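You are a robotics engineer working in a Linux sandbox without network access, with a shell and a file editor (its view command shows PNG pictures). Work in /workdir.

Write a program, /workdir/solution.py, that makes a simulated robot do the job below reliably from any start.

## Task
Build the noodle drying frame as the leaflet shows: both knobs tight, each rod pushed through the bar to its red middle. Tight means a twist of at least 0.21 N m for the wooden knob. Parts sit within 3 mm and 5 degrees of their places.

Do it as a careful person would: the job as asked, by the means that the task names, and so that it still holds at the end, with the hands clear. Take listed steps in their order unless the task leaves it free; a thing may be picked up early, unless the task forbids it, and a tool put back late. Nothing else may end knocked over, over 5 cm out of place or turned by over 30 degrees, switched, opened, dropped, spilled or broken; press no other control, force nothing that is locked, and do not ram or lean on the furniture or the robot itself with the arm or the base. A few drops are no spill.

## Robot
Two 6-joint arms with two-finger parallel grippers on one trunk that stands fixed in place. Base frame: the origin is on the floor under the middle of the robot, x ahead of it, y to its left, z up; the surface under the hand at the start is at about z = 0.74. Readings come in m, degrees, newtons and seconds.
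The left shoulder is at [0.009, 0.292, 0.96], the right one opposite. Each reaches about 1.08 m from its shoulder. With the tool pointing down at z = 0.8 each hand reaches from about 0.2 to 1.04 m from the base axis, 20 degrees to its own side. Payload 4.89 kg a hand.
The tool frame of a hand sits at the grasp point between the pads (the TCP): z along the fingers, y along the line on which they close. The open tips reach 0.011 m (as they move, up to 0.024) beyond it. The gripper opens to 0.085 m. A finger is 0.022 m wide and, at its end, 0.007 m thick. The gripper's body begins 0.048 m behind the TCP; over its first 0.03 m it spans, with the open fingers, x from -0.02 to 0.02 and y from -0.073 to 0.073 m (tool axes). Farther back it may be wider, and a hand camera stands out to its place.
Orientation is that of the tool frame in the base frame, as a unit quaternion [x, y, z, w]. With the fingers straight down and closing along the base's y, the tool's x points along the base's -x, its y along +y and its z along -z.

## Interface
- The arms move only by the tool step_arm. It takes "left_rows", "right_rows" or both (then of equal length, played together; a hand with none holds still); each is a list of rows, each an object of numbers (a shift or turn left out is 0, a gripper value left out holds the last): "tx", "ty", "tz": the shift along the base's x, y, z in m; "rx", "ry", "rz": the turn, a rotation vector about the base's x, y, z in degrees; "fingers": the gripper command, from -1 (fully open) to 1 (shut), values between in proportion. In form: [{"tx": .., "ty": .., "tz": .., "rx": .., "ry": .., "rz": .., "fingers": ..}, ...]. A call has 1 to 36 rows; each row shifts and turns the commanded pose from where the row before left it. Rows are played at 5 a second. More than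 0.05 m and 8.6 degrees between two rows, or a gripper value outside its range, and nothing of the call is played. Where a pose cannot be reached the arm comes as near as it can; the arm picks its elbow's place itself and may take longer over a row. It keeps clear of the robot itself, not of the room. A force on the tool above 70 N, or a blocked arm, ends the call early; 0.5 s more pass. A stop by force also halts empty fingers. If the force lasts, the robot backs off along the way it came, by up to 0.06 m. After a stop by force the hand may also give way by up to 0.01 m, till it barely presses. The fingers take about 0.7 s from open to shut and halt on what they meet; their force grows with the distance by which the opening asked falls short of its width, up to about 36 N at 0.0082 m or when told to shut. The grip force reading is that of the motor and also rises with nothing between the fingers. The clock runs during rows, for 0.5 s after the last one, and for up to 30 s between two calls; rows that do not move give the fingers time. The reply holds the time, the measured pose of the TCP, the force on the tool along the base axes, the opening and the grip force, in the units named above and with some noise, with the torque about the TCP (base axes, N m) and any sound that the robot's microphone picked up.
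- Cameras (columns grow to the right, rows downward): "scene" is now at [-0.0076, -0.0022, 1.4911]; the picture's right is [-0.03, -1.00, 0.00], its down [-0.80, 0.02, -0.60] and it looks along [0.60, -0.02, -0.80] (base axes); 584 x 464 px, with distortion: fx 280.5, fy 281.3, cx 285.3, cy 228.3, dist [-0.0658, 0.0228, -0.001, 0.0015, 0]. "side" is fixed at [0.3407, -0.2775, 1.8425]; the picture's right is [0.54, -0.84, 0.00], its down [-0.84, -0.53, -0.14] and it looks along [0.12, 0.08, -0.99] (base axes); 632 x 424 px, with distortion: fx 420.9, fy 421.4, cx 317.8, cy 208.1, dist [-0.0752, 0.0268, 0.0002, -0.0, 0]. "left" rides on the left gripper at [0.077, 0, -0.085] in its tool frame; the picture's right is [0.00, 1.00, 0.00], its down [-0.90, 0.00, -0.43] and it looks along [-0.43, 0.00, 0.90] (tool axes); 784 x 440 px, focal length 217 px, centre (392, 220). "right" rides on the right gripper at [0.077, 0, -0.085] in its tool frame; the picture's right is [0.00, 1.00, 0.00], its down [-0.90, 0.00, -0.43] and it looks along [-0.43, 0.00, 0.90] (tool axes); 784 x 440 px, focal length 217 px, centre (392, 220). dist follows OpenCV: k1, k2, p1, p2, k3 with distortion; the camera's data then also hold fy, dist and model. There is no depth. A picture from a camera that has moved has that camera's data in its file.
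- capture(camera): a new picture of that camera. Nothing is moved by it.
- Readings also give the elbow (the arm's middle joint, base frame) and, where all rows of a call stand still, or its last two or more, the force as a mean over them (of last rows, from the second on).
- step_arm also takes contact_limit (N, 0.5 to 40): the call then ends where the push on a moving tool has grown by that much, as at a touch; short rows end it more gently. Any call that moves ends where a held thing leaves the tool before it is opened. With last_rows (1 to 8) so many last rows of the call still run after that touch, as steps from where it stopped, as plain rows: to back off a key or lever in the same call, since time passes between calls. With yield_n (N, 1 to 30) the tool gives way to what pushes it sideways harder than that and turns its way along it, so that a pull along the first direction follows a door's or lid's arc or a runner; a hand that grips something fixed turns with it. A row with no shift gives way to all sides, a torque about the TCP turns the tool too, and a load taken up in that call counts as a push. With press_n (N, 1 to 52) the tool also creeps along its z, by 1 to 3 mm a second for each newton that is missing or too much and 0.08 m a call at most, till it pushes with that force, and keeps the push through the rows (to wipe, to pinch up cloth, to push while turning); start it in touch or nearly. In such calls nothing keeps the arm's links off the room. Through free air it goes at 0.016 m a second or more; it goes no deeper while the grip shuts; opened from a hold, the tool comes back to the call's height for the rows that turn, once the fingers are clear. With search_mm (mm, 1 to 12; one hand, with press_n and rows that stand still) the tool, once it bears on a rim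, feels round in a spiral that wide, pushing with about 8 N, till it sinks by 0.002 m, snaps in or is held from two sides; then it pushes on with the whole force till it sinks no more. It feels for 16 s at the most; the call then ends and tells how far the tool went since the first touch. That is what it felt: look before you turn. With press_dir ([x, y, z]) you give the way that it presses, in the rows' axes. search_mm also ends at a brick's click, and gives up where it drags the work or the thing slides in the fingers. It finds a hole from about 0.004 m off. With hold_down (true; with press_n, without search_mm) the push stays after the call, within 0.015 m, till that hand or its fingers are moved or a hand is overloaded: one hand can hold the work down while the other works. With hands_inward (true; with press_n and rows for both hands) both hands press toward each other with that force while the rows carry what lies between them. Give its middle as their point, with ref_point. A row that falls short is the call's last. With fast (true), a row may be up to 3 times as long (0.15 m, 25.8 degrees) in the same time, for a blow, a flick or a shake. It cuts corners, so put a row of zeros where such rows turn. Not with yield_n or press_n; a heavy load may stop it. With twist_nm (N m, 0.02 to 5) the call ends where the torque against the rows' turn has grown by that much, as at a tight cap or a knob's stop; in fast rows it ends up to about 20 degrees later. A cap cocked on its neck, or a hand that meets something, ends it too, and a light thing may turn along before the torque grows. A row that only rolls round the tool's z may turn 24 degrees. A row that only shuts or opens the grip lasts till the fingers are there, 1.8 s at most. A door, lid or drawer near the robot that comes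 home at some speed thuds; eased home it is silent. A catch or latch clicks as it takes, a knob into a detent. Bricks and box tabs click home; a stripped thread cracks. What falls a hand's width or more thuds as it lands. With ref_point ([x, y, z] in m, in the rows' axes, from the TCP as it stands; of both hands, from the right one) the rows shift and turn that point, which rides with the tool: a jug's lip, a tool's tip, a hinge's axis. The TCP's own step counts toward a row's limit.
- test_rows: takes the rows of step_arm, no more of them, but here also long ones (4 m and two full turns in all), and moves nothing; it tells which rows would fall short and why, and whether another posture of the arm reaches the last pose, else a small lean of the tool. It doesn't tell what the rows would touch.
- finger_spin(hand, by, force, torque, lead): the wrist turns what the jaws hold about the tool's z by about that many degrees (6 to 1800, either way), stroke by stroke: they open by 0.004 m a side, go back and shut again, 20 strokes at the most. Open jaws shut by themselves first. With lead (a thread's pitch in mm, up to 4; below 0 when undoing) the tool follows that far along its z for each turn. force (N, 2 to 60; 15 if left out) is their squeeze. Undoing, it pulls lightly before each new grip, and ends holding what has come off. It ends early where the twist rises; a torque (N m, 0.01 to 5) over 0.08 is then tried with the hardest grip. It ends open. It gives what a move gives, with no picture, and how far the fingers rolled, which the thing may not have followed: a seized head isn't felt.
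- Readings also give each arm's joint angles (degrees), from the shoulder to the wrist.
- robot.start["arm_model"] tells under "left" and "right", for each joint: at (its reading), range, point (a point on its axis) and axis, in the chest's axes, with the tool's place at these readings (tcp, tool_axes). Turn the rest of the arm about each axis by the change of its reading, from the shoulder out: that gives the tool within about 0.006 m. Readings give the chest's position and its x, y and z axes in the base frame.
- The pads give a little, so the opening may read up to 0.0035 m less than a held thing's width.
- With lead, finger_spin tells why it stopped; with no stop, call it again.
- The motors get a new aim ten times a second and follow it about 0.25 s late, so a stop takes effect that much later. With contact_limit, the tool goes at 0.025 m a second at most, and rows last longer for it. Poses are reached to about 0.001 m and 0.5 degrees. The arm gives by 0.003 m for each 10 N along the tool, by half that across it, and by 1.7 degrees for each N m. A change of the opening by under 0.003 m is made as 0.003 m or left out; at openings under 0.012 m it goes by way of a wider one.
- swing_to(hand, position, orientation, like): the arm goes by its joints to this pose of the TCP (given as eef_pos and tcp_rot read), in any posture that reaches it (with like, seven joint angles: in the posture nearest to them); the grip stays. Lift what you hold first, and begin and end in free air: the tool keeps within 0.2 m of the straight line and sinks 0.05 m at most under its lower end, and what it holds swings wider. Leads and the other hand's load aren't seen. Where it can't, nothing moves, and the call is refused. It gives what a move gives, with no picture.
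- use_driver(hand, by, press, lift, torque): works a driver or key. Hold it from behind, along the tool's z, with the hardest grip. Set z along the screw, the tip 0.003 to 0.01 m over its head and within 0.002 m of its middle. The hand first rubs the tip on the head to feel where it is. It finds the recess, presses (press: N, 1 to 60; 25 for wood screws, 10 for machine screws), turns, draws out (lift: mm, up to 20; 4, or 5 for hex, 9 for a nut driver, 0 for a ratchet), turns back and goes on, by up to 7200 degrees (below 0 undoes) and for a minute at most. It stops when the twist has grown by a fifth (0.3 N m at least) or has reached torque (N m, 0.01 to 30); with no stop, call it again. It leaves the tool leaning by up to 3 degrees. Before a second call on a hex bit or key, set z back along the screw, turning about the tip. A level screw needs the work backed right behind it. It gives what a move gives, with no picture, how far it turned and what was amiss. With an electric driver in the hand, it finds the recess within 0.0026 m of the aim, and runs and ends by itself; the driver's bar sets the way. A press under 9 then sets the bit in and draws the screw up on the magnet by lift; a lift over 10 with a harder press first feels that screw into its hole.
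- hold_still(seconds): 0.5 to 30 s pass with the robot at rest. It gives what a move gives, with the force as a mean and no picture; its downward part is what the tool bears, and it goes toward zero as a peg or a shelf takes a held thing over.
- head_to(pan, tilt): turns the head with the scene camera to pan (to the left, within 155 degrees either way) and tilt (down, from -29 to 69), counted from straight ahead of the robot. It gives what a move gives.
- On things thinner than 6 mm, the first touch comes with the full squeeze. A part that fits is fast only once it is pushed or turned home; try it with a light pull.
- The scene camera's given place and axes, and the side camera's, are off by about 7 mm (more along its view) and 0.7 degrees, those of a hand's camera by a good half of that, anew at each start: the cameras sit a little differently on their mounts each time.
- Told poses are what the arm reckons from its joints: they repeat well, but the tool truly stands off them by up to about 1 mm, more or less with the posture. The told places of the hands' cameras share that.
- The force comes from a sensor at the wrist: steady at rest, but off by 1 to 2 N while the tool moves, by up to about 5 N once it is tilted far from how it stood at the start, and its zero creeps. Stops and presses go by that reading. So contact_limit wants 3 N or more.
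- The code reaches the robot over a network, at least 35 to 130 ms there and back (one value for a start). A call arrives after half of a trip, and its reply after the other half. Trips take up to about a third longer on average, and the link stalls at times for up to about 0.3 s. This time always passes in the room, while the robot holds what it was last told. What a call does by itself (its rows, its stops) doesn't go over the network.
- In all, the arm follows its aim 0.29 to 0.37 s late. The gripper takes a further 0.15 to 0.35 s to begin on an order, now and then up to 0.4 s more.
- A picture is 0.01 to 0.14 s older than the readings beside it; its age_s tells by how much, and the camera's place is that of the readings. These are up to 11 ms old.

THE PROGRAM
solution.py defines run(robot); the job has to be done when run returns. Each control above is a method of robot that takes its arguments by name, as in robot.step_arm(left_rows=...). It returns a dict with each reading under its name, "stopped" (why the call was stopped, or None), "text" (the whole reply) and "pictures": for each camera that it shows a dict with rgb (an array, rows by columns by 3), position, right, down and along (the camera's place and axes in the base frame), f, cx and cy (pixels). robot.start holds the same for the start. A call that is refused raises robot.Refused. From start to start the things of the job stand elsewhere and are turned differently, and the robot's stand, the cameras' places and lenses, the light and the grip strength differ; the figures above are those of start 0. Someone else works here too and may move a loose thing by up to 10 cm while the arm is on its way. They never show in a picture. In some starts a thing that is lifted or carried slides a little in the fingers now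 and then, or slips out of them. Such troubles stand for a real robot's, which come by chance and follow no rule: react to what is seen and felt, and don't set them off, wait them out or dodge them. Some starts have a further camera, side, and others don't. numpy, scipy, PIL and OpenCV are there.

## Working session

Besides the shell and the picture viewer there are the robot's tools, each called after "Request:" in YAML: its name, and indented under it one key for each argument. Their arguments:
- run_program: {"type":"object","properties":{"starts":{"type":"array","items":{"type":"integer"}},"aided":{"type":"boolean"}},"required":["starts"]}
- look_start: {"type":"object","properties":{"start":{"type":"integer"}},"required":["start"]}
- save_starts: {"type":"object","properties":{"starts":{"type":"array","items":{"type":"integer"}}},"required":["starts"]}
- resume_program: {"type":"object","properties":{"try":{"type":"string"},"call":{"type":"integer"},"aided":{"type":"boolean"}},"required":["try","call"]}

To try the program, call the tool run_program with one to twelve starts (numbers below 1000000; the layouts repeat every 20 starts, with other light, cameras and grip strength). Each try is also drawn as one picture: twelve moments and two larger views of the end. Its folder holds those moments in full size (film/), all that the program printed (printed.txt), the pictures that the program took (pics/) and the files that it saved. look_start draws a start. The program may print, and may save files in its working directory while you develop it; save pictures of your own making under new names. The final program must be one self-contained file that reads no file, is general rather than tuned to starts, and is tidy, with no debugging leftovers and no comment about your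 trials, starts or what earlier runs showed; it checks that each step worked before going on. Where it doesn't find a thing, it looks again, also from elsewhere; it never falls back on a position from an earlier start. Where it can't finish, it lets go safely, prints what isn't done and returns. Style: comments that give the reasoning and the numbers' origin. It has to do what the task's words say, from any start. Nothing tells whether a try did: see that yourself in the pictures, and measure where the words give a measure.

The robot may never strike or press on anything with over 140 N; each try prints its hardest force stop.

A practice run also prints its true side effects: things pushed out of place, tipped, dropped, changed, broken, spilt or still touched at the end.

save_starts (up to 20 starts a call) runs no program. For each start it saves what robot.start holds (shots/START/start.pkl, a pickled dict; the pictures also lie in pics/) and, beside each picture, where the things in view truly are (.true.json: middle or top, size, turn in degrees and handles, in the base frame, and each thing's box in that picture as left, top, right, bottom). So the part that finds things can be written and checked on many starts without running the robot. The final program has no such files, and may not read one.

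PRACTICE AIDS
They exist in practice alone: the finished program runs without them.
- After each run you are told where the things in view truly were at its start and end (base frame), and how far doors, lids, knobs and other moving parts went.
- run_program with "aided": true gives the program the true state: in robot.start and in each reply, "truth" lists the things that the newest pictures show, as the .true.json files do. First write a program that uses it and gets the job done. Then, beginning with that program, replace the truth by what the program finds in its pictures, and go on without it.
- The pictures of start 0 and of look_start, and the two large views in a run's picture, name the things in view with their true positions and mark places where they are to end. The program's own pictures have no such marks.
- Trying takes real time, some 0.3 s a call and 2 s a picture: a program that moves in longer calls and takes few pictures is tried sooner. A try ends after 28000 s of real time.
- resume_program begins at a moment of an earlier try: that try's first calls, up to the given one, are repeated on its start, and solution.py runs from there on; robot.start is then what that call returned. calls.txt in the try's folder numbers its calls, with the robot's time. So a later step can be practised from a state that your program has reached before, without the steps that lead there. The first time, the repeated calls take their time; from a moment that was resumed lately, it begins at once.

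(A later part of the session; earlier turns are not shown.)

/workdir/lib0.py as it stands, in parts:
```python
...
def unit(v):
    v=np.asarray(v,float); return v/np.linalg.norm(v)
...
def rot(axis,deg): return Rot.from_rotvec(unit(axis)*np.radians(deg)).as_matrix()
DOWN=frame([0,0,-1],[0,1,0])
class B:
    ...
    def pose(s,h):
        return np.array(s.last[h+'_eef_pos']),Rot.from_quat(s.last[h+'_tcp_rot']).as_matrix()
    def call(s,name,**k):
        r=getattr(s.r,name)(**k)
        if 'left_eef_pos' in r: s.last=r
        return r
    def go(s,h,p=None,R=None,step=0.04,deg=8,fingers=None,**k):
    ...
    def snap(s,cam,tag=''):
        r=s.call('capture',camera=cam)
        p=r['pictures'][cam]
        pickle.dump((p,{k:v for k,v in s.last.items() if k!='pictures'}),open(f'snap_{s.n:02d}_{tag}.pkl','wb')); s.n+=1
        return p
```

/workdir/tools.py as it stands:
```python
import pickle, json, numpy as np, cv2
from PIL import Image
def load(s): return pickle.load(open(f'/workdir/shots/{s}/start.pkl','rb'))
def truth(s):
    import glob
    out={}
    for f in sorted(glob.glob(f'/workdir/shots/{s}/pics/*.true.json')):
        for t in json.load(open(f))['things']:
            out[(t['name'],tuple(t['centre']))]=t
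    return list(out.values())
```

View /workdir/tmp/a.png

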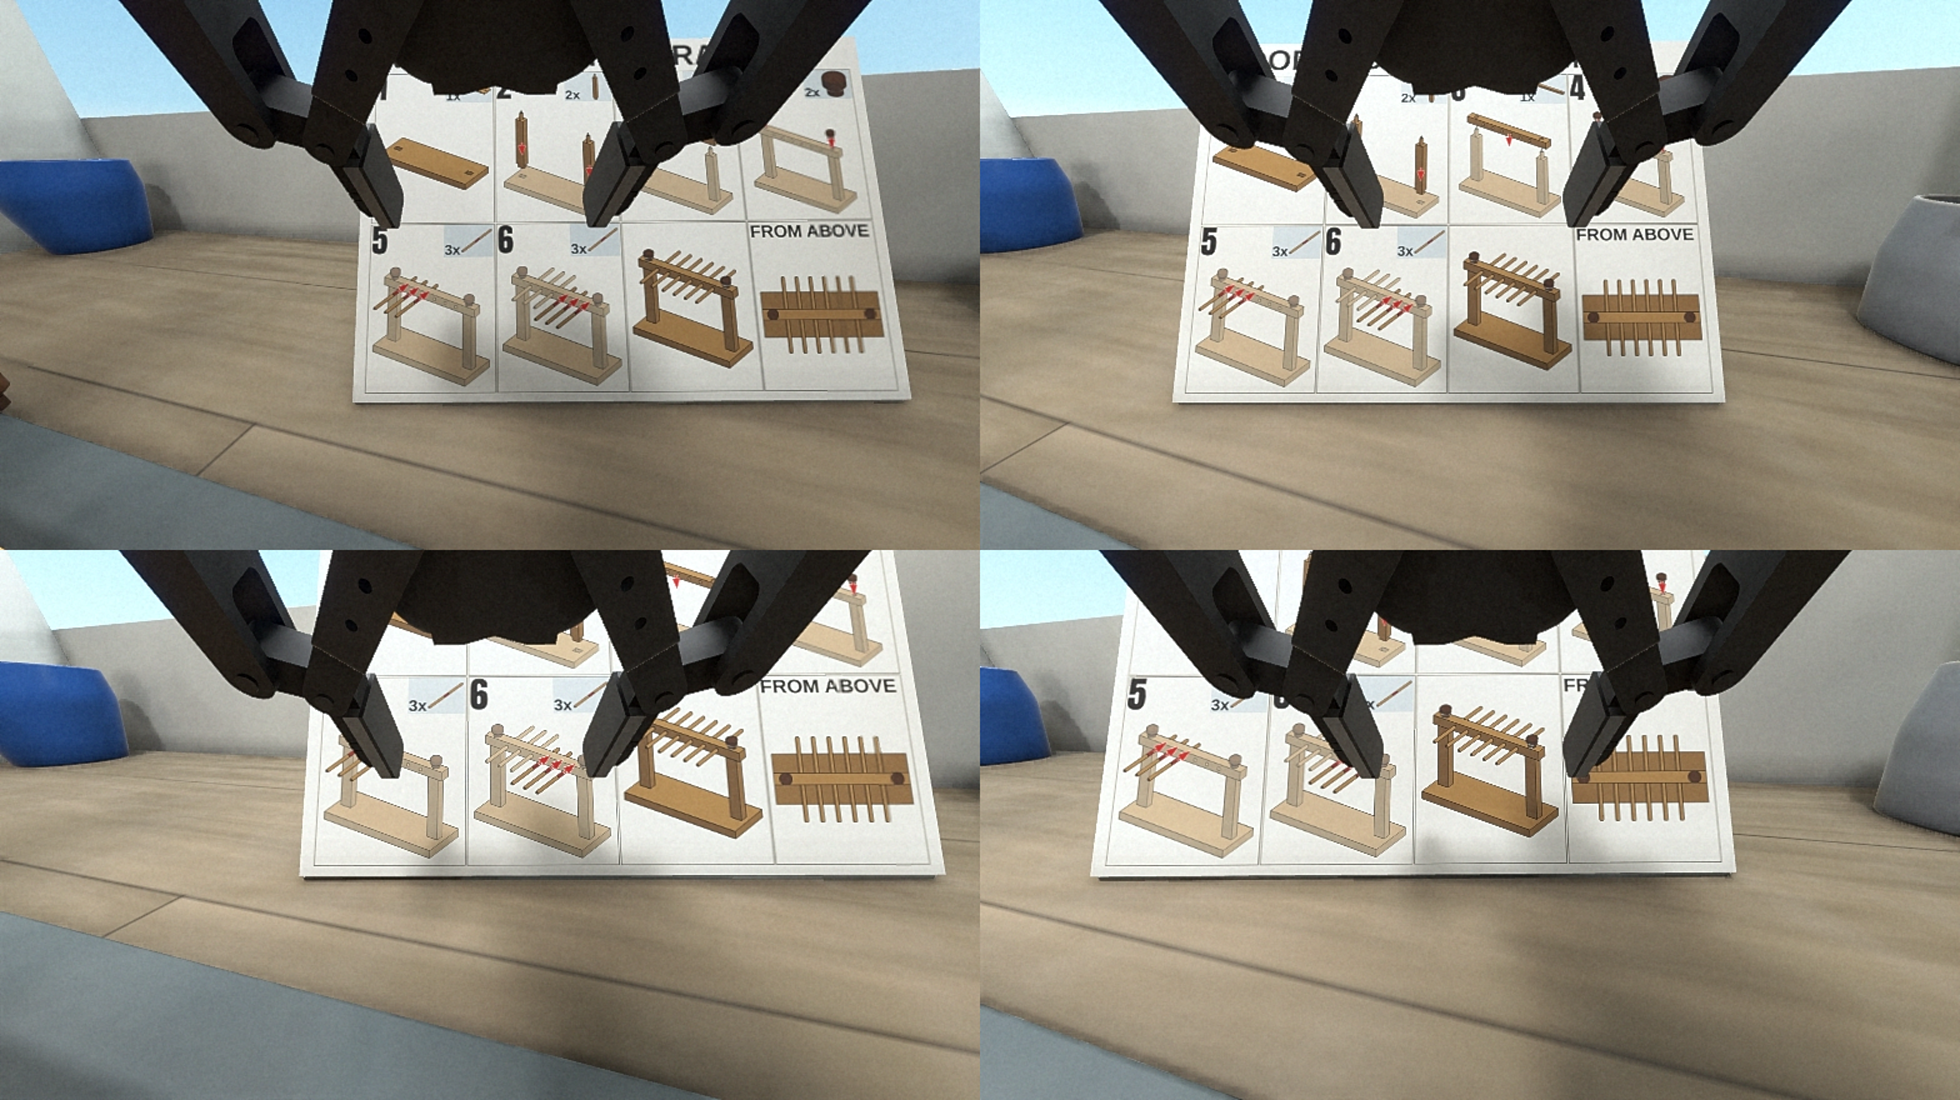

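View /workdir/tmp/b.png

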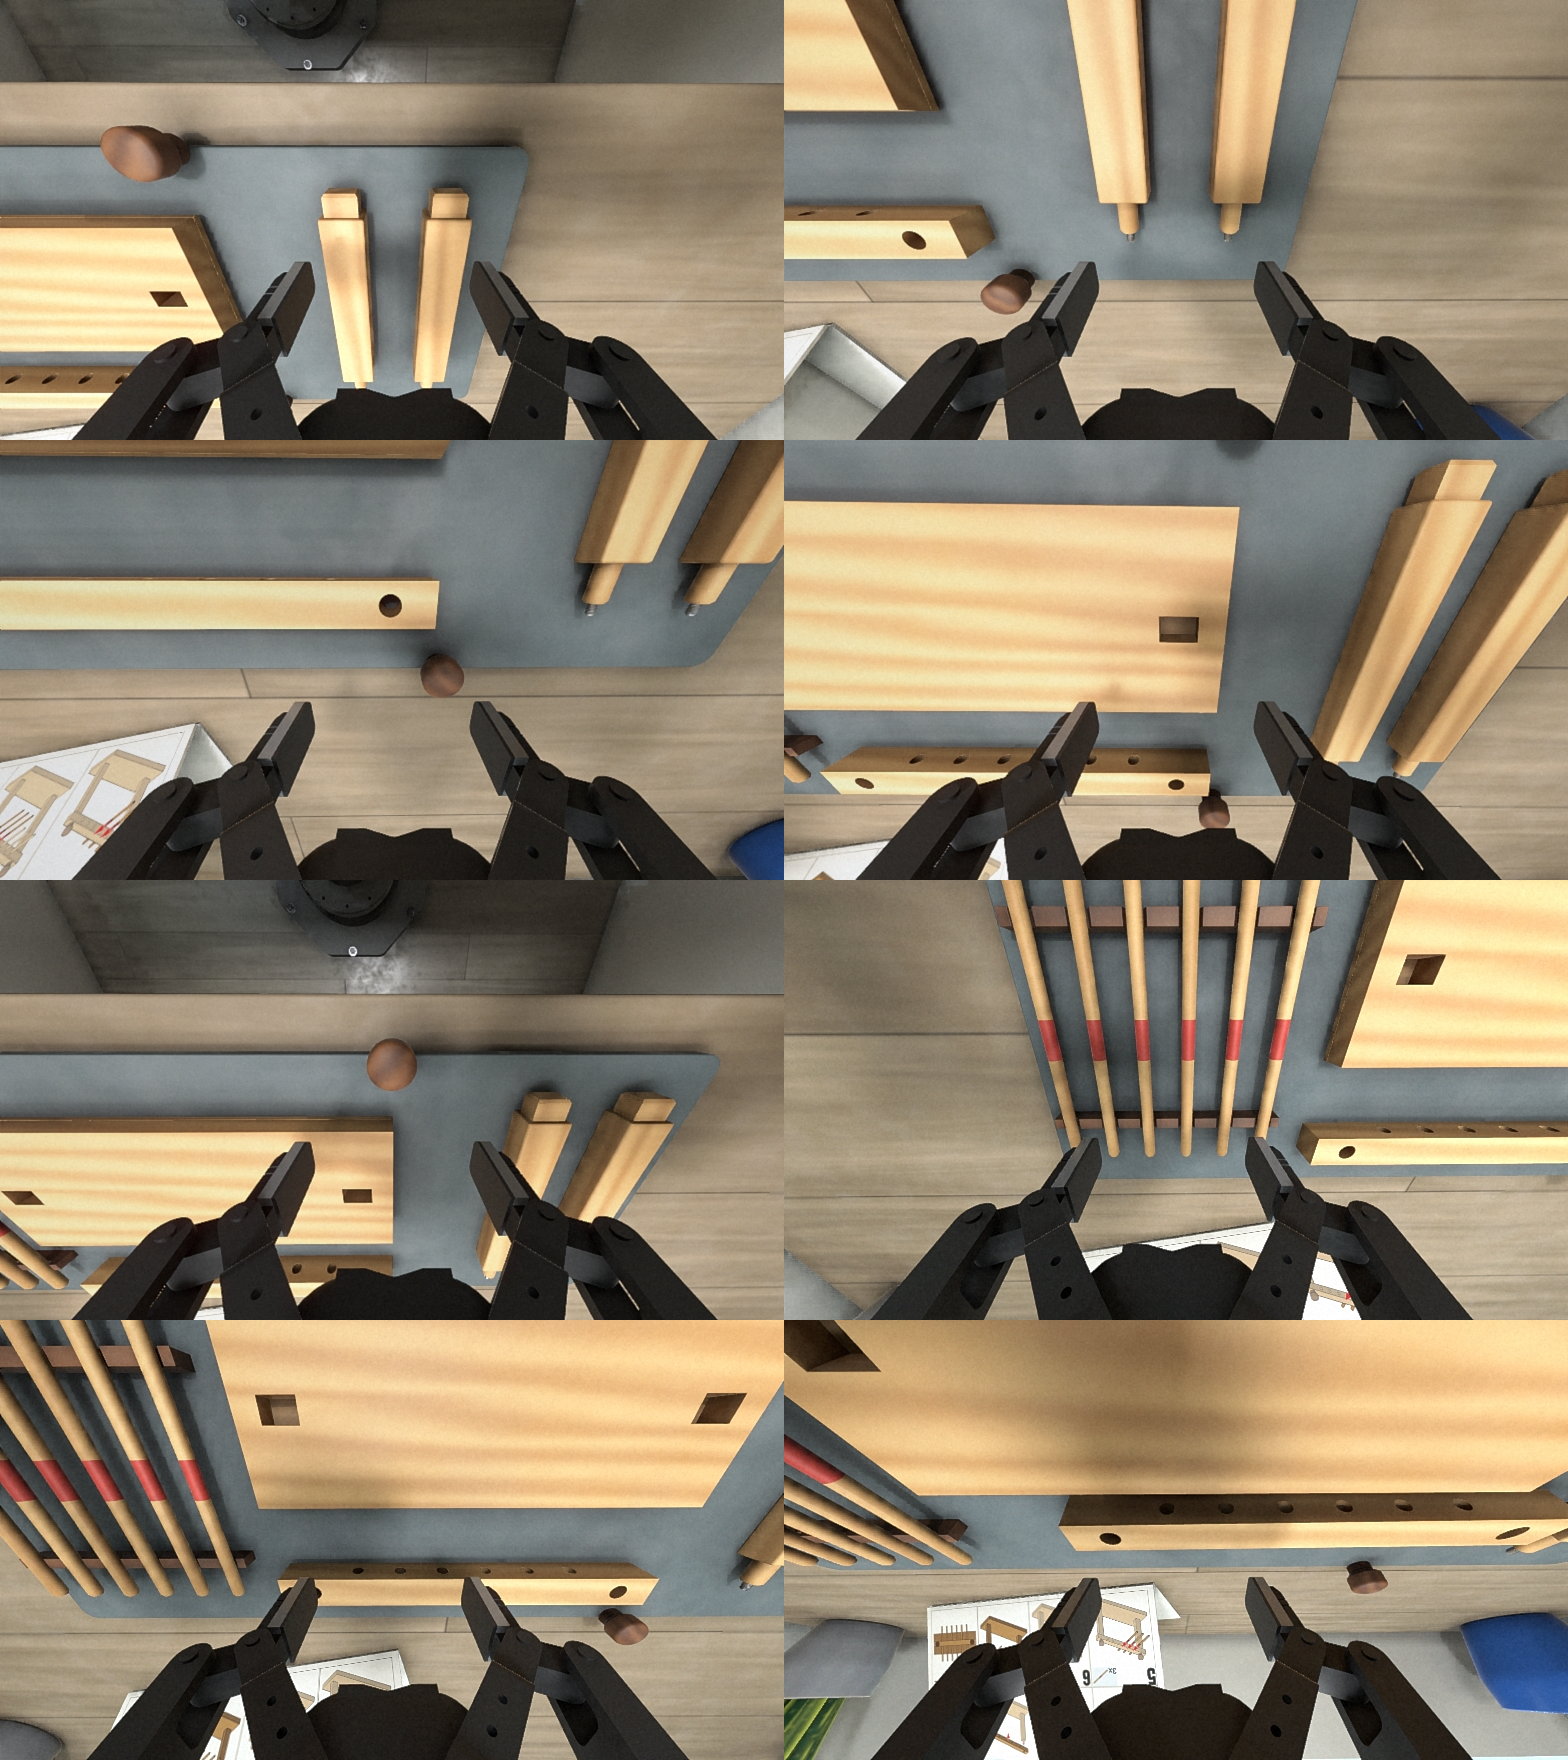

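```bash
cd /workdir; cat > ortho0.py <<'E'
from tools import *
from scipy.optimize import least_squares
from scipy.spatial.transform import Rotation as Rot
from scipy.ndimage import map_coordinates
L=[pickle.load(open(f'runs/002_start0/snap_{i:02d}_.pkl','rb'))[0] for i in range(13)]
S=load(0)['pictures']
def proj(p,x,P):
    R=np.column_stack([p['right'],p['down'],p['along']]); t=p['position']+R@x[:3]; R=R@Rot.from_rotvec(x[3:]).as_matrix()
    c=(P-t)@R
    return np.stack([p['cx']+p['f']*c[...,0]/c[...,2],p['cy']+p['f']*c[...,1]/c[...,2]],-1)
def rect(cx,cy,z,a,b,n=40):
    C=np.array([[cx-a,cy-b,z],[cx+a,cy-b,z],[cx+a,cy+b,z],[cx-a,cy+b,z]])
    P=[];T=[]
    for i in range(4):
        s=np.linspace(.08,.92,n)[:,None]; P.append(C[i]+s*(C[(i+1)%4]-C[i])); T.append(np.tile(C[(i+1)%4]-C[i],(n,1)))
    return np.vstack(P),np.vstack(T)
def calib(views):
    P,T=map(np.vstack,zip(rect(.505,-.05,.78,.065,.17),rect(.65,-.05,.782,.015,.17)))
    x=np.zeros(6)
    for rng in [12,8,5,3,2,2]:
        obs=[]
        for p in views:
            u=proj(p,x,P); t=proj(p,x,P+T*1e-3)-u; t/=np.linalg.norm(t,axis=1)[:,None]; n=np.c_[-t[:,1],t[:,0]]
            ok=(u[:,0]>15)&(u[:,0]<769)&(u[:,1]>15)&(u[:,1]<425)
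            g=p['rgb'][...,0].astype(float)
            s=np.arange(-rng-1,rng+1.01,.25); q=u[:,None]+s[None,:,None]*n[:,None]
            v=map_coordinates(g,[q[...,1]-.5,q[...,0]-.5],order=3,mode='nearest')
            d=np.abs(v[:,4:]-v[:,:-4]); k=d.argmax(1); ok&=(d.max(1)>20)&(v.min(1)>50)&(v.max(1)>200)
            obs.append((p,P[ok],n[ok],(u+n*s[k+2][:,None])[ok]))
        f=lambda x:np.concatenate([((proj(p,x,Q)-m)*n).sum(1) for p,Q,n,m in obs])
        r=least_squares(f,x,loss='cauchy',f_scale=rng/4,x_scale=[.001]*3+[.005]*3); x=r.x
    print(x[:3]*1e3,np.degrees(x[3:]),np.median(abs(r.fun)),len(r.fun))
    return x
def ortho(p,x,o,ex,ey,w,h,res=0.0001):
    a,b=np.meshgrid((np.arange(w)-w/2)*res,(np.arange(h)-h/2)*res)
    u=proj(p,x,np.array(o)+a[...,None]*np.array(ex)+b[...,None]*np.array(ey)).astype(np.float32)-.5
    im=cv2.remap(p['rgb'],u[...,0],u[...,1],cv2.INTER_CUBIC)
    for k in range(-20,21):
        c=(0,0,255) if k==0 else (0,255,0)
        X=int(w/2+k*.005/res);Y=int(h/2+k*.005/res)
        im[::6,X:X+1]=c if 0<=X<w else im[::6,X:X+1]
        if 0<=Y<h: im[Y,::6]=c
    return im
if __name__=='__main__':
    xl=calib([S['left']]+L[5:10]); xr=calib([S['right']]+L[10:12])
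    ims=[ortho(L[8],xl,[.505,.09,.78],[0,1,0],[1,0,0],500,500),ortho(L[7],xl,[.65,.09,.782],[0,1,0],[1,0,0],500,500),
     ortho(L[5],xl,[.43,.235,.778],[0,1,0],[1,0,0],500,500),ortho(L[5],xl,[.43,.235,.775],[0,1,0],[1,0,0],500,500),
     ortho(L[6],xl,[.62,.235,.778],[0,1,0],[1,0,0],500,500),ortho(L[6],xl,[.64,.235,.766],[0,1,0],[1,0,0],500,500)]
    Image.fromarray(np.vstack([np.hstack(ims[:3]),np.hstack(ims[3:]),ortho(L[8],xl,[.635,-.05,.768],[0,1,0],[0,0,1],1500,250,.0002)])).save('tmp/a.png')
E
python3 ortho0.py
```

```text
[-0.44312048 -0.61867869  2.28164926] [0.31632816 0.46253401 0.09453503] 0.24080589621529613 939
[ 0.76657468 -0.57816409 -7.21143111] [-0.01932982  0.22417085  0.32481709] 0.24704630269315422 599
```

View /workdir/tmp/a.png

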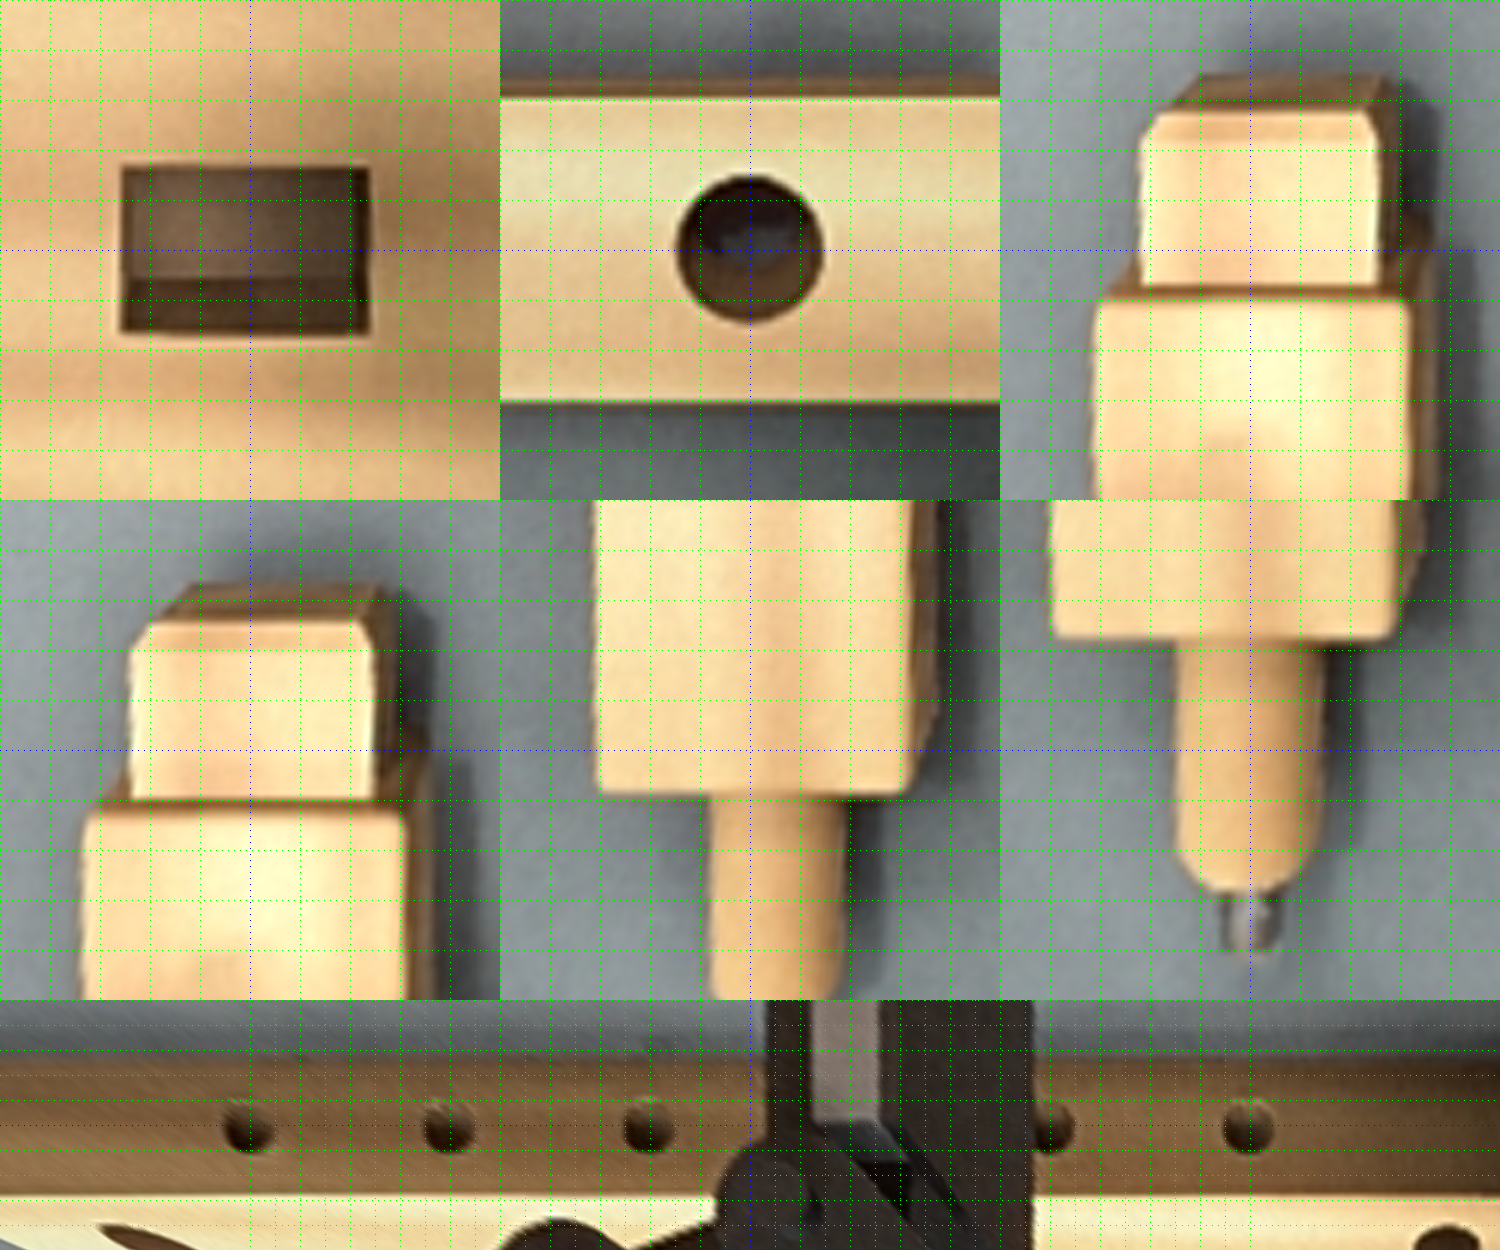

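```bash
cd /workdir; cat >> lib0.py <<'E'
def rep(b,h,tag=''):
    r=b.last
    print(f"{tag:14s} t={r['t']} p={r[h+'_eef_pos']} q={r[h+'_tcp_rot']} F={r[h+'_contact_force']} T={r[h+'_wrist_torque']} w={r[h+'_gripper_width']} g={r[h+'_grip_force']} j={r[h+'_joint angles']} stop={r['stopped']}", {k:v for k,v in r.items() if not k.startswith(('left_','right_','chest','head','left j','right j')) and k not in ('t','text','truth','pictures','stopped')})
def grip(b,h,width=None,n=1):
    f=1.0 if width is None else 1-2*width/0.085
    return b.call('step_arm',**{h+'_rows':[{'fingers':f}]*n})
def tr(b,name=None,show=True):
    r=b.call('capture',camera='side'); T=r['truth']
    T=[t for t in T if name is None or name in t['name']]
    if show:
        for t in T: print('     ',t['name'],t['centre'],t['yaw'],t['tilt'],{k:v for k,v in t.items() if k not in('name','centre','yaw','tilt','size','foot_top_z','box')})
    return T
def look_at(cam,target,up=(0,0,1)):
    al=unit(np.array(target)-cam); right=unit(np.cross(up,al)); down=np.cross(al,right)
    C=np.column_stack([[0,1,0],[-0.9025,0,-0.4307],[-0.4307,0,0.9025]])
    R=np.column_stack([right,down,al])@C.T
    return np.array(cam)-R@[0.077,0,-0.085],R
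E
cat lib0.py > solution.py; cat >> solution.py <<'E'
def run(robot):
    b=B(robot); h='left'
    b.go('right',[0.55,-0.48,1.03],DOWN)
    for py,my in [(0.235,-0.19),(0.31,0.09)]:
        Rg=rot([0,1,0],40)@DOWN; Ri=rot([0,1,0],-90)@Rg
        b.go(h,[0.54,py,0.95],Rg,fingers=-0.3); rep(b,h,'above')
        b.go(h,[0.54,py,0.83],Rg); b.snap(h); tr(b,'post')
        b.go(h,[0.54,py,0.781],Rg,contact_limit=5); rep(b,h,'down'); b.snap(h)
        grip(b,h); rep(b,h,'grip'); b.snap(h)
        p,R=b.pose(h); off=R.T@(np.array([0.418,py,0.766])-p)
        b.go(h,[0.54,py,0.93],Rg); rep(b,h,'lift'); b.snap(h); tr(b,'post')
        b.go(h,[0.52,py,0.95],Ri); rep(b,h,'turned'); b.snap(h); tr(b,'post')
        tgt=np.array([0.505,my,0.78])-Ri@off
        b.go(h,tgt+[0,0,0.03],Ri); b.go(h,tgt+[0,0,0.005],Ri); b.call('hold_still',seconds=0.5); rep(b,h,'over'); print(tgt); b.snap(h); tr(b,'post')
        for k in range(12):
            b.call('step_arm',left_rows=[{'tz':-0.0025},{},{}]); rep(b,h,'in%d'%k)
            if abs(b.last['left_contact_force'][2])>45: break
        print(b.last['text']); tr(b,'post'); b.snap(h)
        b.call('step_arm',left_rows=[{},{},{}]); rep(b,h,'zero')
        for k in range(6):
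            b.call('step_arm',left_rows=[{'tz':0.002},{},{}]); rep(b,h,'up%d'%k)
            if b.last['left_contact_force'][2]<-3: break
        grip(b,h,0.06); rep(b,h,'open'); tr(b,'')
        p,R=b.pose(h); b.go(h,p+[-0.06,0,0.03],Ri); b.snap(h); b.go(h,[0.42,0.25,1.05],DOWN)
    b.go(h,[0.5,0.35,1.1],DOWN); tr(b,'')
E
```

```text
(no output)
```

Request:
run_program:
  starts: [0]
  aided: true

```text
start 0: the program ran to its end; ended at 99 s after 93 calls; force stops 0; side effects: none; picture: runs/003_start0/film.png
truly, at the start (base frame, m): frame post middle [0.539, 0.31, 0.766], turned -90.0 degrees; frame post middle [0.539, 0.235, 0.766], turned -90.0 degrees; holed bar middle [0.65, -0.05, 0.768], turned -90.0 degrees; drying rod middle [0.55, -0.268, 0.771], turned -90.0 degrees; drying rod middle [0.55, -0.303, 0.771], turned -90.0 degrees; drying rod middle [0.55, -0.338, 0.771], turned -90.0 degrees; drying rod middle [0.55, -0.373, 0.771], turned -90.0 degrees; drying rod middle [0.55, -0.408, 0.771], turned -90.0 degrees; drying rod middle [0.55, -0.443, 0.771], turned -90.0 degrees; wooden knob middle [0.392, 0.119, 0.769], turned -152.0 degrees; wooden knob middle [0.706, 0.13, 0.769], turned 92.0 degrees; frame base middle [0.505, -0.05, 0.767], turned -90.0 degrees; noodle frame board middle [0.55, -0.05, 0.755], turned -90.0 degrees; noodle drying frame leaflet middle [0.918, -0.294, 0.873], turned -77.0 degrees
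truly, at the end (base frame, m): frame post middle [0.505, 0.09, 0.884], turned -90.0 degrees; frame post middle [0.505, -0.19, 0.884], turned -90.0 degrees; holed bar middle [0.65, -0.05, 0.768], turned -90.0 degrees; drying rod middle [0.55, -0.268, 0.771], turned -90.0 degrees; drying rod middle [0.55, -0.303, 0.771], turned -90.0 degrees; drying rod middle [0.55, -0.338, 0.771], turned -90.0 degrees; drying rod middle [0.55, -0.373, 0.771], turned -90.0 degrees; drying rod middle [0.55, -0.408, 0.771], turned -90.0 degrees; drying rod middle [0.55, -0.443, 0.771], turned -90.0 degrees; wooden knob middle [0.392, 0.119, 0.769], turned -152.0 degrees; wooden knob middle [0.706, 0.13, 0.769], turned 92.0 degrees
 F=[2.1, 2.8, 15.3] T=[-0.06, 0.15, -0.14] w=0.032 g=36.3 j=[34.5, 27.1, 0.0, 134.5, 206.6, 116.1, 23.8] stop=None {}
up1            t=87.3 p=[0.4908, 0.0902, 0.8836] q=[-0.002, 0.904, 0.0, 0.427] F=[1.3, 1.9, 11.8] T=[-0.18, 0.2, -0.2] w=0.032 g=36.1 j=[34.5, 27.0, 0.0, 134.4, 206.4, 116.1, 23.8] stop=None {}
up2            t=88.6 p=[0.4909, 0.0902, 0.8837] q=[-0.002, 0.905, 0.001, 0.426] F=[1.4, 2.0, 5.2] T=[-0.21, 0.11, -0.19] w=0.032 g=35.9 j=[34.5, 27.0, 0.0, 134.4, 206.3, 116.0, 23.8] stop=None {}
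up3            t=89.9 p=[0.4911, 0.0902, 0.8838] q=[-0.001, 0.906, 0.0, 0.424] F=[2.0, 1.3, 1.6] T=[-0.2, 0.16, -0.17] w=0.032 g=35.8 j=[34.4, 26.8, 0.0, 134.4, 205.9, 115.8, 23.7] stop=None {}
up4            t=91.2 p=[0.4915, 0.0902, 0.8861] q=[0.0, 0.906, -0.001, 0.423] F=[1.7, 0.7, -0.4] T=[-0.25, 0.23, -0.2] w=0.032 g=35.5 j=[34.3, 26.2, 0.0, 134.4, 205.2, 115.6, 23.8] stop=None {}
up5            t=92.5 p=[0.4913, 0.0901, 0.888] q=[-0.001, 0.906, 0.0, 0.423] F=[1.5, 1.4, -0.1] T=[-0.22, 0.25, -0.22] w=0.032 g=35.3 j=[34.3, 25.9, 0.0, 134.4, 204.9, 115.7, 23.7] stop=None {}
open           t=94.0 p=[0.4913, 0.0901, 0.888] q=[-0.001, 0.906, 0.0, 0.423] F=[1.1, 1.8, 0.8] T=[-0.16, 0.21, -0.21] w=0.06 g=0.0 j=[34.3, 25.9, 0.0, 134.4, 204.9, 115.7, 23.8] stop=None {}
      frame post [0.505, 0.09, 0.884] -90.0 0 {}
      frame post [0.505, -0.19, 0.884] -90.0 0 {}
      holed bar [0.65, -0.05, 0.768] -90.0 0 {}
      drying rod [0.55, -0.268, 0.771] -90.0 90 {}
      drying rod [0.55, -0.303, 0.771] -90.0 90 {}
      drying rod [0.55, -0.338, 0.771] -90.0 90 {}
      drying rod [0.55, -0.373, 0.771] -90.0 90 {}
      drying rod [0.55, -0.408, 0.771] -90.0 90 {}
      drying rod [0.55, -0.443, 0.771] -90.0 90 {}
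      wooden knob [0.392, 0.119, 0.769] -152.0 0 {}
      wooden knob [0.706, 0.13, 0.769] 92.0 0 {}
      frame base [0.505, -0.05, 0.767] -90.0 0 {}
      noodle frame board [0.55, -0.05, 0.755] -90.0 0 {}
      frame post [0.505, 0.09, 0.884] -90.0 0 {}
      frame post [0.505, -0.19, 0.884] -90.0 0 {}
      holed bar [0.65, -0.05, 0.768] -90.0 0 {}
      drying rod [0.55, -0.268, 0.771] -90.0 90 {}
      drying rod [0.55, -0.303, 0.771] -90.0 90 {}
      drying rod [0.55, -0.338, 0.771] -90.0 90 {}
      drying rod [0.55, -0.373, 0.771] -90.0 90 {}
      drying rod [0.55, -0.408, 0.771] -90.0 90 {}
      drying rod [0.55, -0.443, 0.771] -90.0 90 {}
      wooden knob [0.392, 0.119, 0.769] -152.0 0 {}
      wooden knob [0.706, 0.13, 0.769] 92.0 0 {}
```

```bash
cd /workdir; ls runs; grep -v '^      \(drying\|noodle\|wooden\|holed\)' runs/003_start0/printed.txt | cut -c1-210 | head -75
```

```text
002_start0
003_start0
above          t=3.1 p=[0.5393, 0.2361, 0.9502] q=[-0.001, 0.94, 0.0, -0.342] F=[-1.0, -0.6, 0.5] T=[0.14, -0.16, -0.08] w=0.0552 g=0.1 j=[4.5, 28.4, 0.0, 81.6, 70.1, 87.1, 3.5] stop=None {}
      frame post [0.539, 0.31, 0.766] -90.0 90 {}
      frame post [0.539, 0.235, 0.766] -90.0 90 {}
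down           t=7.3 p=[0.54, 0.2346, 0.7813] q=[0.0, 0.94, 0.001, -0.341] F=[-0.9, -0.3, 0.5] T=[0.1, -0.14, -0.05] w=0.0552 g=0.0 j=[4.6, 40.0, 0.0, 90.5, 90.6, 87.1, 3.6] stop=None {}
grip           t=9.5 p=[0.54, 0.2346, 0.7814] q=[0.0, 0.94, 0.001, -0.341] F=[-0.7, -0.4, 0.1] T=[0.11, -0.11, -0.07] w=0.032 g=35.9 j=[4.6, 40.0, 0.0, 90.5, 90.7, 87.1, 3.6] stop=None {}
lift           t=11.1 p=[0.5401, 0.2355, 0.9307] q=[0.001, 0.94, -0.003, -0.342] F=[-0.7, -0.5, -1.1] T=[0.11, -0.08, -0.07] w=0.032 g=35.5 j=[4.4, 29.4, 0.0, 83.1, 72.6, 86.9, 3.2] stop=None {}
      frame post [0.539, 0.31, 0.766] -90.0 90 {}
      frame post [0.539, 0.235, 0.915] -90.0 90 {}
turned         t=14.2 p=[0.5195, 0.2355, 0.9493] q=[0.0, 0.906, 0.0, 0.423] F=[1.1, 1.7, 0.2] T=[-0.16, 0.23, -0.2] w=0.032 g=35.9 j=[10.1, 8.7, 0.0, 145.1, 203.4, 97.7, 6.5] stop=None {}
      frame post [0.539, 0.31, 0.766] -90.0 90 {}
      frame post [0.534, 0.235, 0.948] -90.0 0 {}
over           t=20.1 p=[0.4899, -0.1905, 0.9081] q=[0.0, 0.906, 0.0, 0.423] F=[0.9, 1.7, 0.0] T=[-0.15, 0.22, -0.17] w=0.032 g=35.5 j=[56.4, 40.9, 0.0, 93.1, 167.4, 129.6, 44.1] stop=None {}
[ 0.48985896 -0.19028783  0.90203273]
      frame post [0.539, 0.31, 0.766] -90.0 90 {}
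      frame post [0.504, -0.19, 0.907] -90.0 0 {}
in0            t=22.4 p=[0.4901, -0.1914, 0.9046] q=[0.0, 0.906, 0.0, 0.423] F=[1.0, 1.9, 0.5] T=[-0.16, 0.29, -0.2] w=0.032 g=35.6 j=[56.4, 41.3, 0.0, 92.9, 167.6, 129.6, 44.2] stop=None {}
in1            t=23.6 p=[0.4892, -0.1914, 0.9025] q=[0.0, 0.907, -0.001, 0.422] F=[0.9, 1.8, -0.1] T=[-0.14, 0.21, -0.19] w=0.032 g=35.4 j=[56.5, 41.5, 0.0, 93.1, 167.9, 129.7, 44.2] stop=None {}
in2            t=24.9 p=[0.4894, -0.1912, 0.9005] q=[-0.001, 0.906, 0.0, 0.423] F=[0.8, 2.0, 0.8] T=[-0.11, 0.17, -0.17] w=0.032 g=35.8 j=[56.5, 41.7, 0.0, 93.1, 168.1, 129.7, 44.2] stop=None {}
in3            t=26.2 p=[0.4898, -0.191, 0.8973] q=[0.0, 0.906, 0.001, 0.423] F=[1.4, 2.2, -0.6] T=[-0.04, 0.1, -0.15] w=0.032 g=36.0 j=[56.5, 42.0, 0.0, 93.1, 168.5, 129.8, 44.1] stop=None {}
in4            t=27.5 p=[0.49, -0.1907, 0.8952] q=[0.0, 0.906, 0.001, 0.423] F=[1.2, 2.2, 0.4] T=[-0.1, 0.22, -0.16] w=0.032 g=35.3 j=[56.4, 42.2, 0.0, 93.2, 168.7, 129.7, 44.1] stop=None {}
in5            t=28.8 p=[0.49, -0.1907, 0.8927] q=[0.0, 0.907, 0.0, 0.422] F=[0.9, 1.9, -0.3] T=[-0.09, 0.2, -0.18] w=0.032 g=36.0 j=[56.4, 42.4, 0.0, 93.2, 169.0, 129.6, 44.1] stop=None {}
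in6            t=30.0 p=[0.4898, -0.191, 0.8904] q=[0.0, 0.906, 0.001, 0.423] F=[1.6, 2.5, 0.3] T=[-0.03, 0.18, -0.16] w=0.032 g=35.7 j=[56.5, 42.7, 0.0, 93.2, 169.2, 129.8, 44.1] stop=None {}
in7            t=31.3 p=[0.4899, -0.1908, 0.8878] q=[-0.001, 0.906, 0.001, 0.423] F=[1.4, 2.2, -0.4] T=[-0.11, 0.2, -0.18] w=0.032 g=36.0 j=[56.4, 42.9, 0.0, 93.3, 169.5, 129.7, 44.1] stop=None {}
in8            t=32.6 p=[0.4898, -0.191, 0.8853] q=[0.0, 0.906, 0.0, 0.423] F=[1.3, 2.0, -0.2] T=[-0.11, 0.23, -0.16] w=0.032 g=35.9 j=[56.4, 43.1, 0.0, 93.3, 169.7, 129.6, 44.1] stop=None {}
in9            t=33.9 p=[0.49, -0.1906, 0.885] q=[0.0, 0.906, -0.001, 0.423] F=[1.3, 2.8, 3.9] T=[-0.14, 0.27, -0.17] w=0.032 g=35.7 j=[56.4, 43.2, 0.0, 93.4, 170.0, 129.7, 44.1] stop=None {}
in10           t=35.2 p=[0.4898, -0.1906, 0.885] q=[-0.001, 0.905, 0.0, 0.424] F=[1.0, 3.8, 9.5] T=[-0.05, 0.28, -0.17] w=0.032 g=36.1 j=[56.5, 43.3, 0.0, 93.3, 170.1, 129.8, 44.2] stop=None {}
in11           t=36.4 p=[0.4896, -0.1908, 0.885] q=[-0.002, 0.905, 0.001, 0.425] F=[0.5, 6.0, 15.6] T=[0.02, 0.31, -0.19] w=0.032 g=35.9 j=[56.6, 43.4, 0.0, 93.2, 170.0, 130.1, 44.2] stop=None {}
t: 36.4
left_eef_pos: [0.4896, -0.1908, 0.885]
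left_tcp_rot: [-0.002, 0.905, 0.001, 0.425]
left_contact_force: [0.5, 6.0, 15.6]
left_mean force: [0.55, 5.96, 15.35]
left_wrist_torque: [0.02, 0.31, -0.19]
left_gripper_width: 0.032
left_grip_force: 35.9
left_joint angles: [56.6, 43.4, 0.0, 93.2, 170.0, 130.1, 44.2]
left_elbow: [0.2151, 0.1731, 1.2691]
right_eef_pos: [0.5498, -0.4798, 1.0304]
right_tcp_rot: [0.001, 1.0, 0.0, 0.0]
right_contact_force: [-0.1, 0.3, 0.0]
right_mean force: [-0.06, 0.08, -0.04]
right_wrist_torque: [-0.03, -0.02, 0.0]
right_gripper_width: 0.0852
right_grip_force: 0.1
right_joint angles: [-22.7, 0.0, 0.0, 106.8, 106.7, 90.0, -22.7]
right_elbow: [0.0631, -0.4138, 1.385]
left joints allow a turn about the tool's z of: [220.0, -130.0]
chest position: [-0.0004, 0.0003, 0.96]
chest axes: [[1.0, 0.0, 0.0003], [0.0, 1.0, -0.0002], [-0.0003, 0.0002, 1.0]]
head pan, tilt: [-1.6, 53.5]
      frame post [0.539, 0.31, 0.766] -90.0 90 {}
      frame post [0.504, -0.191, 0.884] -90.0 0 {}
zero           t=37.8 p=[0.4896, -0.1908, 0.885] q=[-0.002, 0.905, 0.001, 0.425] F=[0.8, 5.9, 15.6] T=[0.03, 0.31, -0.17] w=0.032 g=35.7 j=[56.6, 43.4, 0.0, 93.2, 170.1, 130.1, 44.2] stop=None {}
up0            t=39.1 p=[0.4896, -0.1907, 0.8849] q=[-0.001, 0.905, 0.0, 0.425] F=[1.1, 3.9, 11.3] T=[-0.11, 0.29, -0.21] w=0.032 g=35.9 j=[56.5, 43.3, 0.0, 93.3, 170.2, 130.0, 44.2] stop=None {}
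up1            t=40.4 p=[0.4897, -0.1907, 0.8849] q=[-0.001, 0.905, 0.0, 0.425] F=[1.8, 2.1, 6.8] T=[-0.08, 0.16, -0.17] w=0.032 g=35.7 j=[56.5, 43.3, 0.0, 93.4, 170.2, 129.9, 44.1] stop=None {}
up2            t=41.7 p=[0.4899, -0.1911, 0.885] q=[0.0, 0.906, 0.001, 0.423] F=[1.6, 3.4, 3.9] T=[-0.04, 0.18, -0.16] w=0.032 g=35.9 j=[56.5, 43.3, 0.0, 93.2, 169.8, 129.9, 44.1] stop=None {}
up3            t=43.0 p=[0.4901, -0.1909, 0.8855] q=[0.0, 0.906, 0.001, 0.422] F=[1.5, 2.3, -0.1] T=[-0.12, 0.24, -0.18] w=0.032 g=35.6 j=[56.4, 43.2, 0.0, 93.3, 169.7, 129.7, 44.1] stop=None {}
up4            t=44.2 p=[0.4898, -0.1908, 0.888] q=[0.0, 0.906, 0.0, 0.422] F=[1.4, 2.1, -0.2] T=[-0.14, 0.19, -0.23] w=0.032 g=36.5 j=[56.4, 42.9, 0.0, 93.3, 169.6, 129.7, 44.1] stop=None {}
up5            t=45.5 p=[0.4898, -0.1908, 0.8898] q=[0.0, 0.906, -0.001, 0.423] F=[0.8, 1.8, -0.2] T=[-0.14, 0.19, -0.2] w=0.032 g=36.4 j=[56.4, 42.7, 0.0, 93.3, 169.3, 129.6, 44.1] stop=None {}
open           t=47.0 p=[0.4897, -0.1908, 0.8898] q=[0.0, 0.906, -0.001, 0.423] F=[1.2, 1.8, 0.6] T=[-0.17, 0.18, -0.21] w=0.06 g=0.0 j=[56.4, 42.7, 0.0, 93.3, 169.3, 129.6, 44.1] stop=None {}
      frame post [0.539, 0.31, 0.766] -90.0 90 {}
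      frame post [0.505, -0.19, 0.884] -90.0 0 {}
      frame base [0.505, -0.05, 0.767] -90.0 0 {}
above          t=53.0 p=[0.5404, 0.3092, 0.9496] q=[0.004, 0.939, 0.002, -0.344] F=[-0.8, -0.6, 0.8] T=[0.13, -0.16, -0.06] w=0.0552 g=0.1 j=[-2.0, 26.6, 0.0, 84.5, 70.9, 91.6, -1.8] stop=None {}
      frame post [0.539, 0.31, 0.766] -90.0 90 {}
      frame post [0.505, -0.19, 0.884] -90.0 0 {}
down           t=57.1 p=[0.5391, 0.3101, 0.7809] q=[-0.001, 0.94, 0.0, -0.342] F=[-1.2, -0.9, 0.2] T=[0.14, -0.15, -0.1] w=0.0552 g=0.2 j=[-2.2, 38.2, 0.0, 94.0, 92.2, 91.4, -1.6] stop=None {}
grip           t=59.3 p=[0.5391, 0.3101, 0.7809] q=[-0.001, 0.94, 0.0, -0.341] F=[-0.6, -0.4, 2.5] T=[0.06, -0.08, -0.07] w=0.032 g=35.7 j=[-2.2, 38.2, 0.0, 94.0, 92.3, 91.4, -1.6] stop=None {}
lift           t=60.8 p=[0.5398, 0.3102, 0.9303] q=[-0.001, 0.94, 0.0, -0.342] F=[-1.5, -0.4, -1.4] T=[0.09, -0.13, -0.07] w=0.032 g=35.8 j=[-2.2, 27.3, 0.0, 86.4, 73.7, 91.4, -1.5] stop=None {}
      frame post [0.54, 0.31, 0.915] -90.0 90 {}
      frame post [0.505, -0.19, 0.884] -90.0 0 {}
turned         t=64.0 p=[0.5204, 0.3099, 0.95] q=[0.0, 0.906, 0.0, 0.424] F=[1.1, 1.8, -1.0] T=[-0.15, 0.14, -0.21] w=0.032 g=35.5 j=[-5.1, 4.6, 0.0, 150.4, 205.1, 86.1, -3.3] stop=None {}
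      frame post [0.535, 0.31, 0.95] -90.0 0 {}
      frame post [0.505, -0.19, 0.884] -90.0 0 {}
over           t=67.9 p=[0.4909, 0.091, 0.9065] q=[-0.001, 0.906, 0.002, 0.423] F=[0.7, 1.6, 0.4] T=[-0.16, 0.25, -0.17] w=0.032 g=35.9 j=[34.3, 22.6, 0.0, 134.3, 201.4, 115.7, 23.7] stop=None {}
```

```bash
cd /workdir; cat >> tools.py <<'E'
import glob
def snaps(run):
    return [pickle.load(open(f,'rb')) for f in sorted(glob.glob(f'/workdir/runs/{run}*/snap_*.pkl'))]
def sheet(ims,cols=2,scale=1.0,path='/workdir/tmp/a.png'):
    h=max(i.shape[0] for i in ims); w=max(i.shape[1] for i in ims)
    ims=[np.pad(i,((0,h-i.shape[0]),(0,w-i.shape[1]),(0,0))) for i in ims]
    while len(ims)%cols: ims.append(np.zeros_like(ims[0]))
    m=np.vstack([np.hstack(ims[i:i+cols]) for i in range(0,len(ims),cols)])
    if scale!=1: m=cv2.resize(m,None,fx=scale,fy=scale,interpolation=cv2.INTER_AREA if scale<1 else cv2.INTER_CUBIC)
    Image.fromarray(m).save(path)
E
python3 -c "
from tools import *
S=snaps('003'); sheet([S[i][0]['rgb'] for i in (0,2,4,5,6,7)],2,0.9)"
```

```text
(no output)
```

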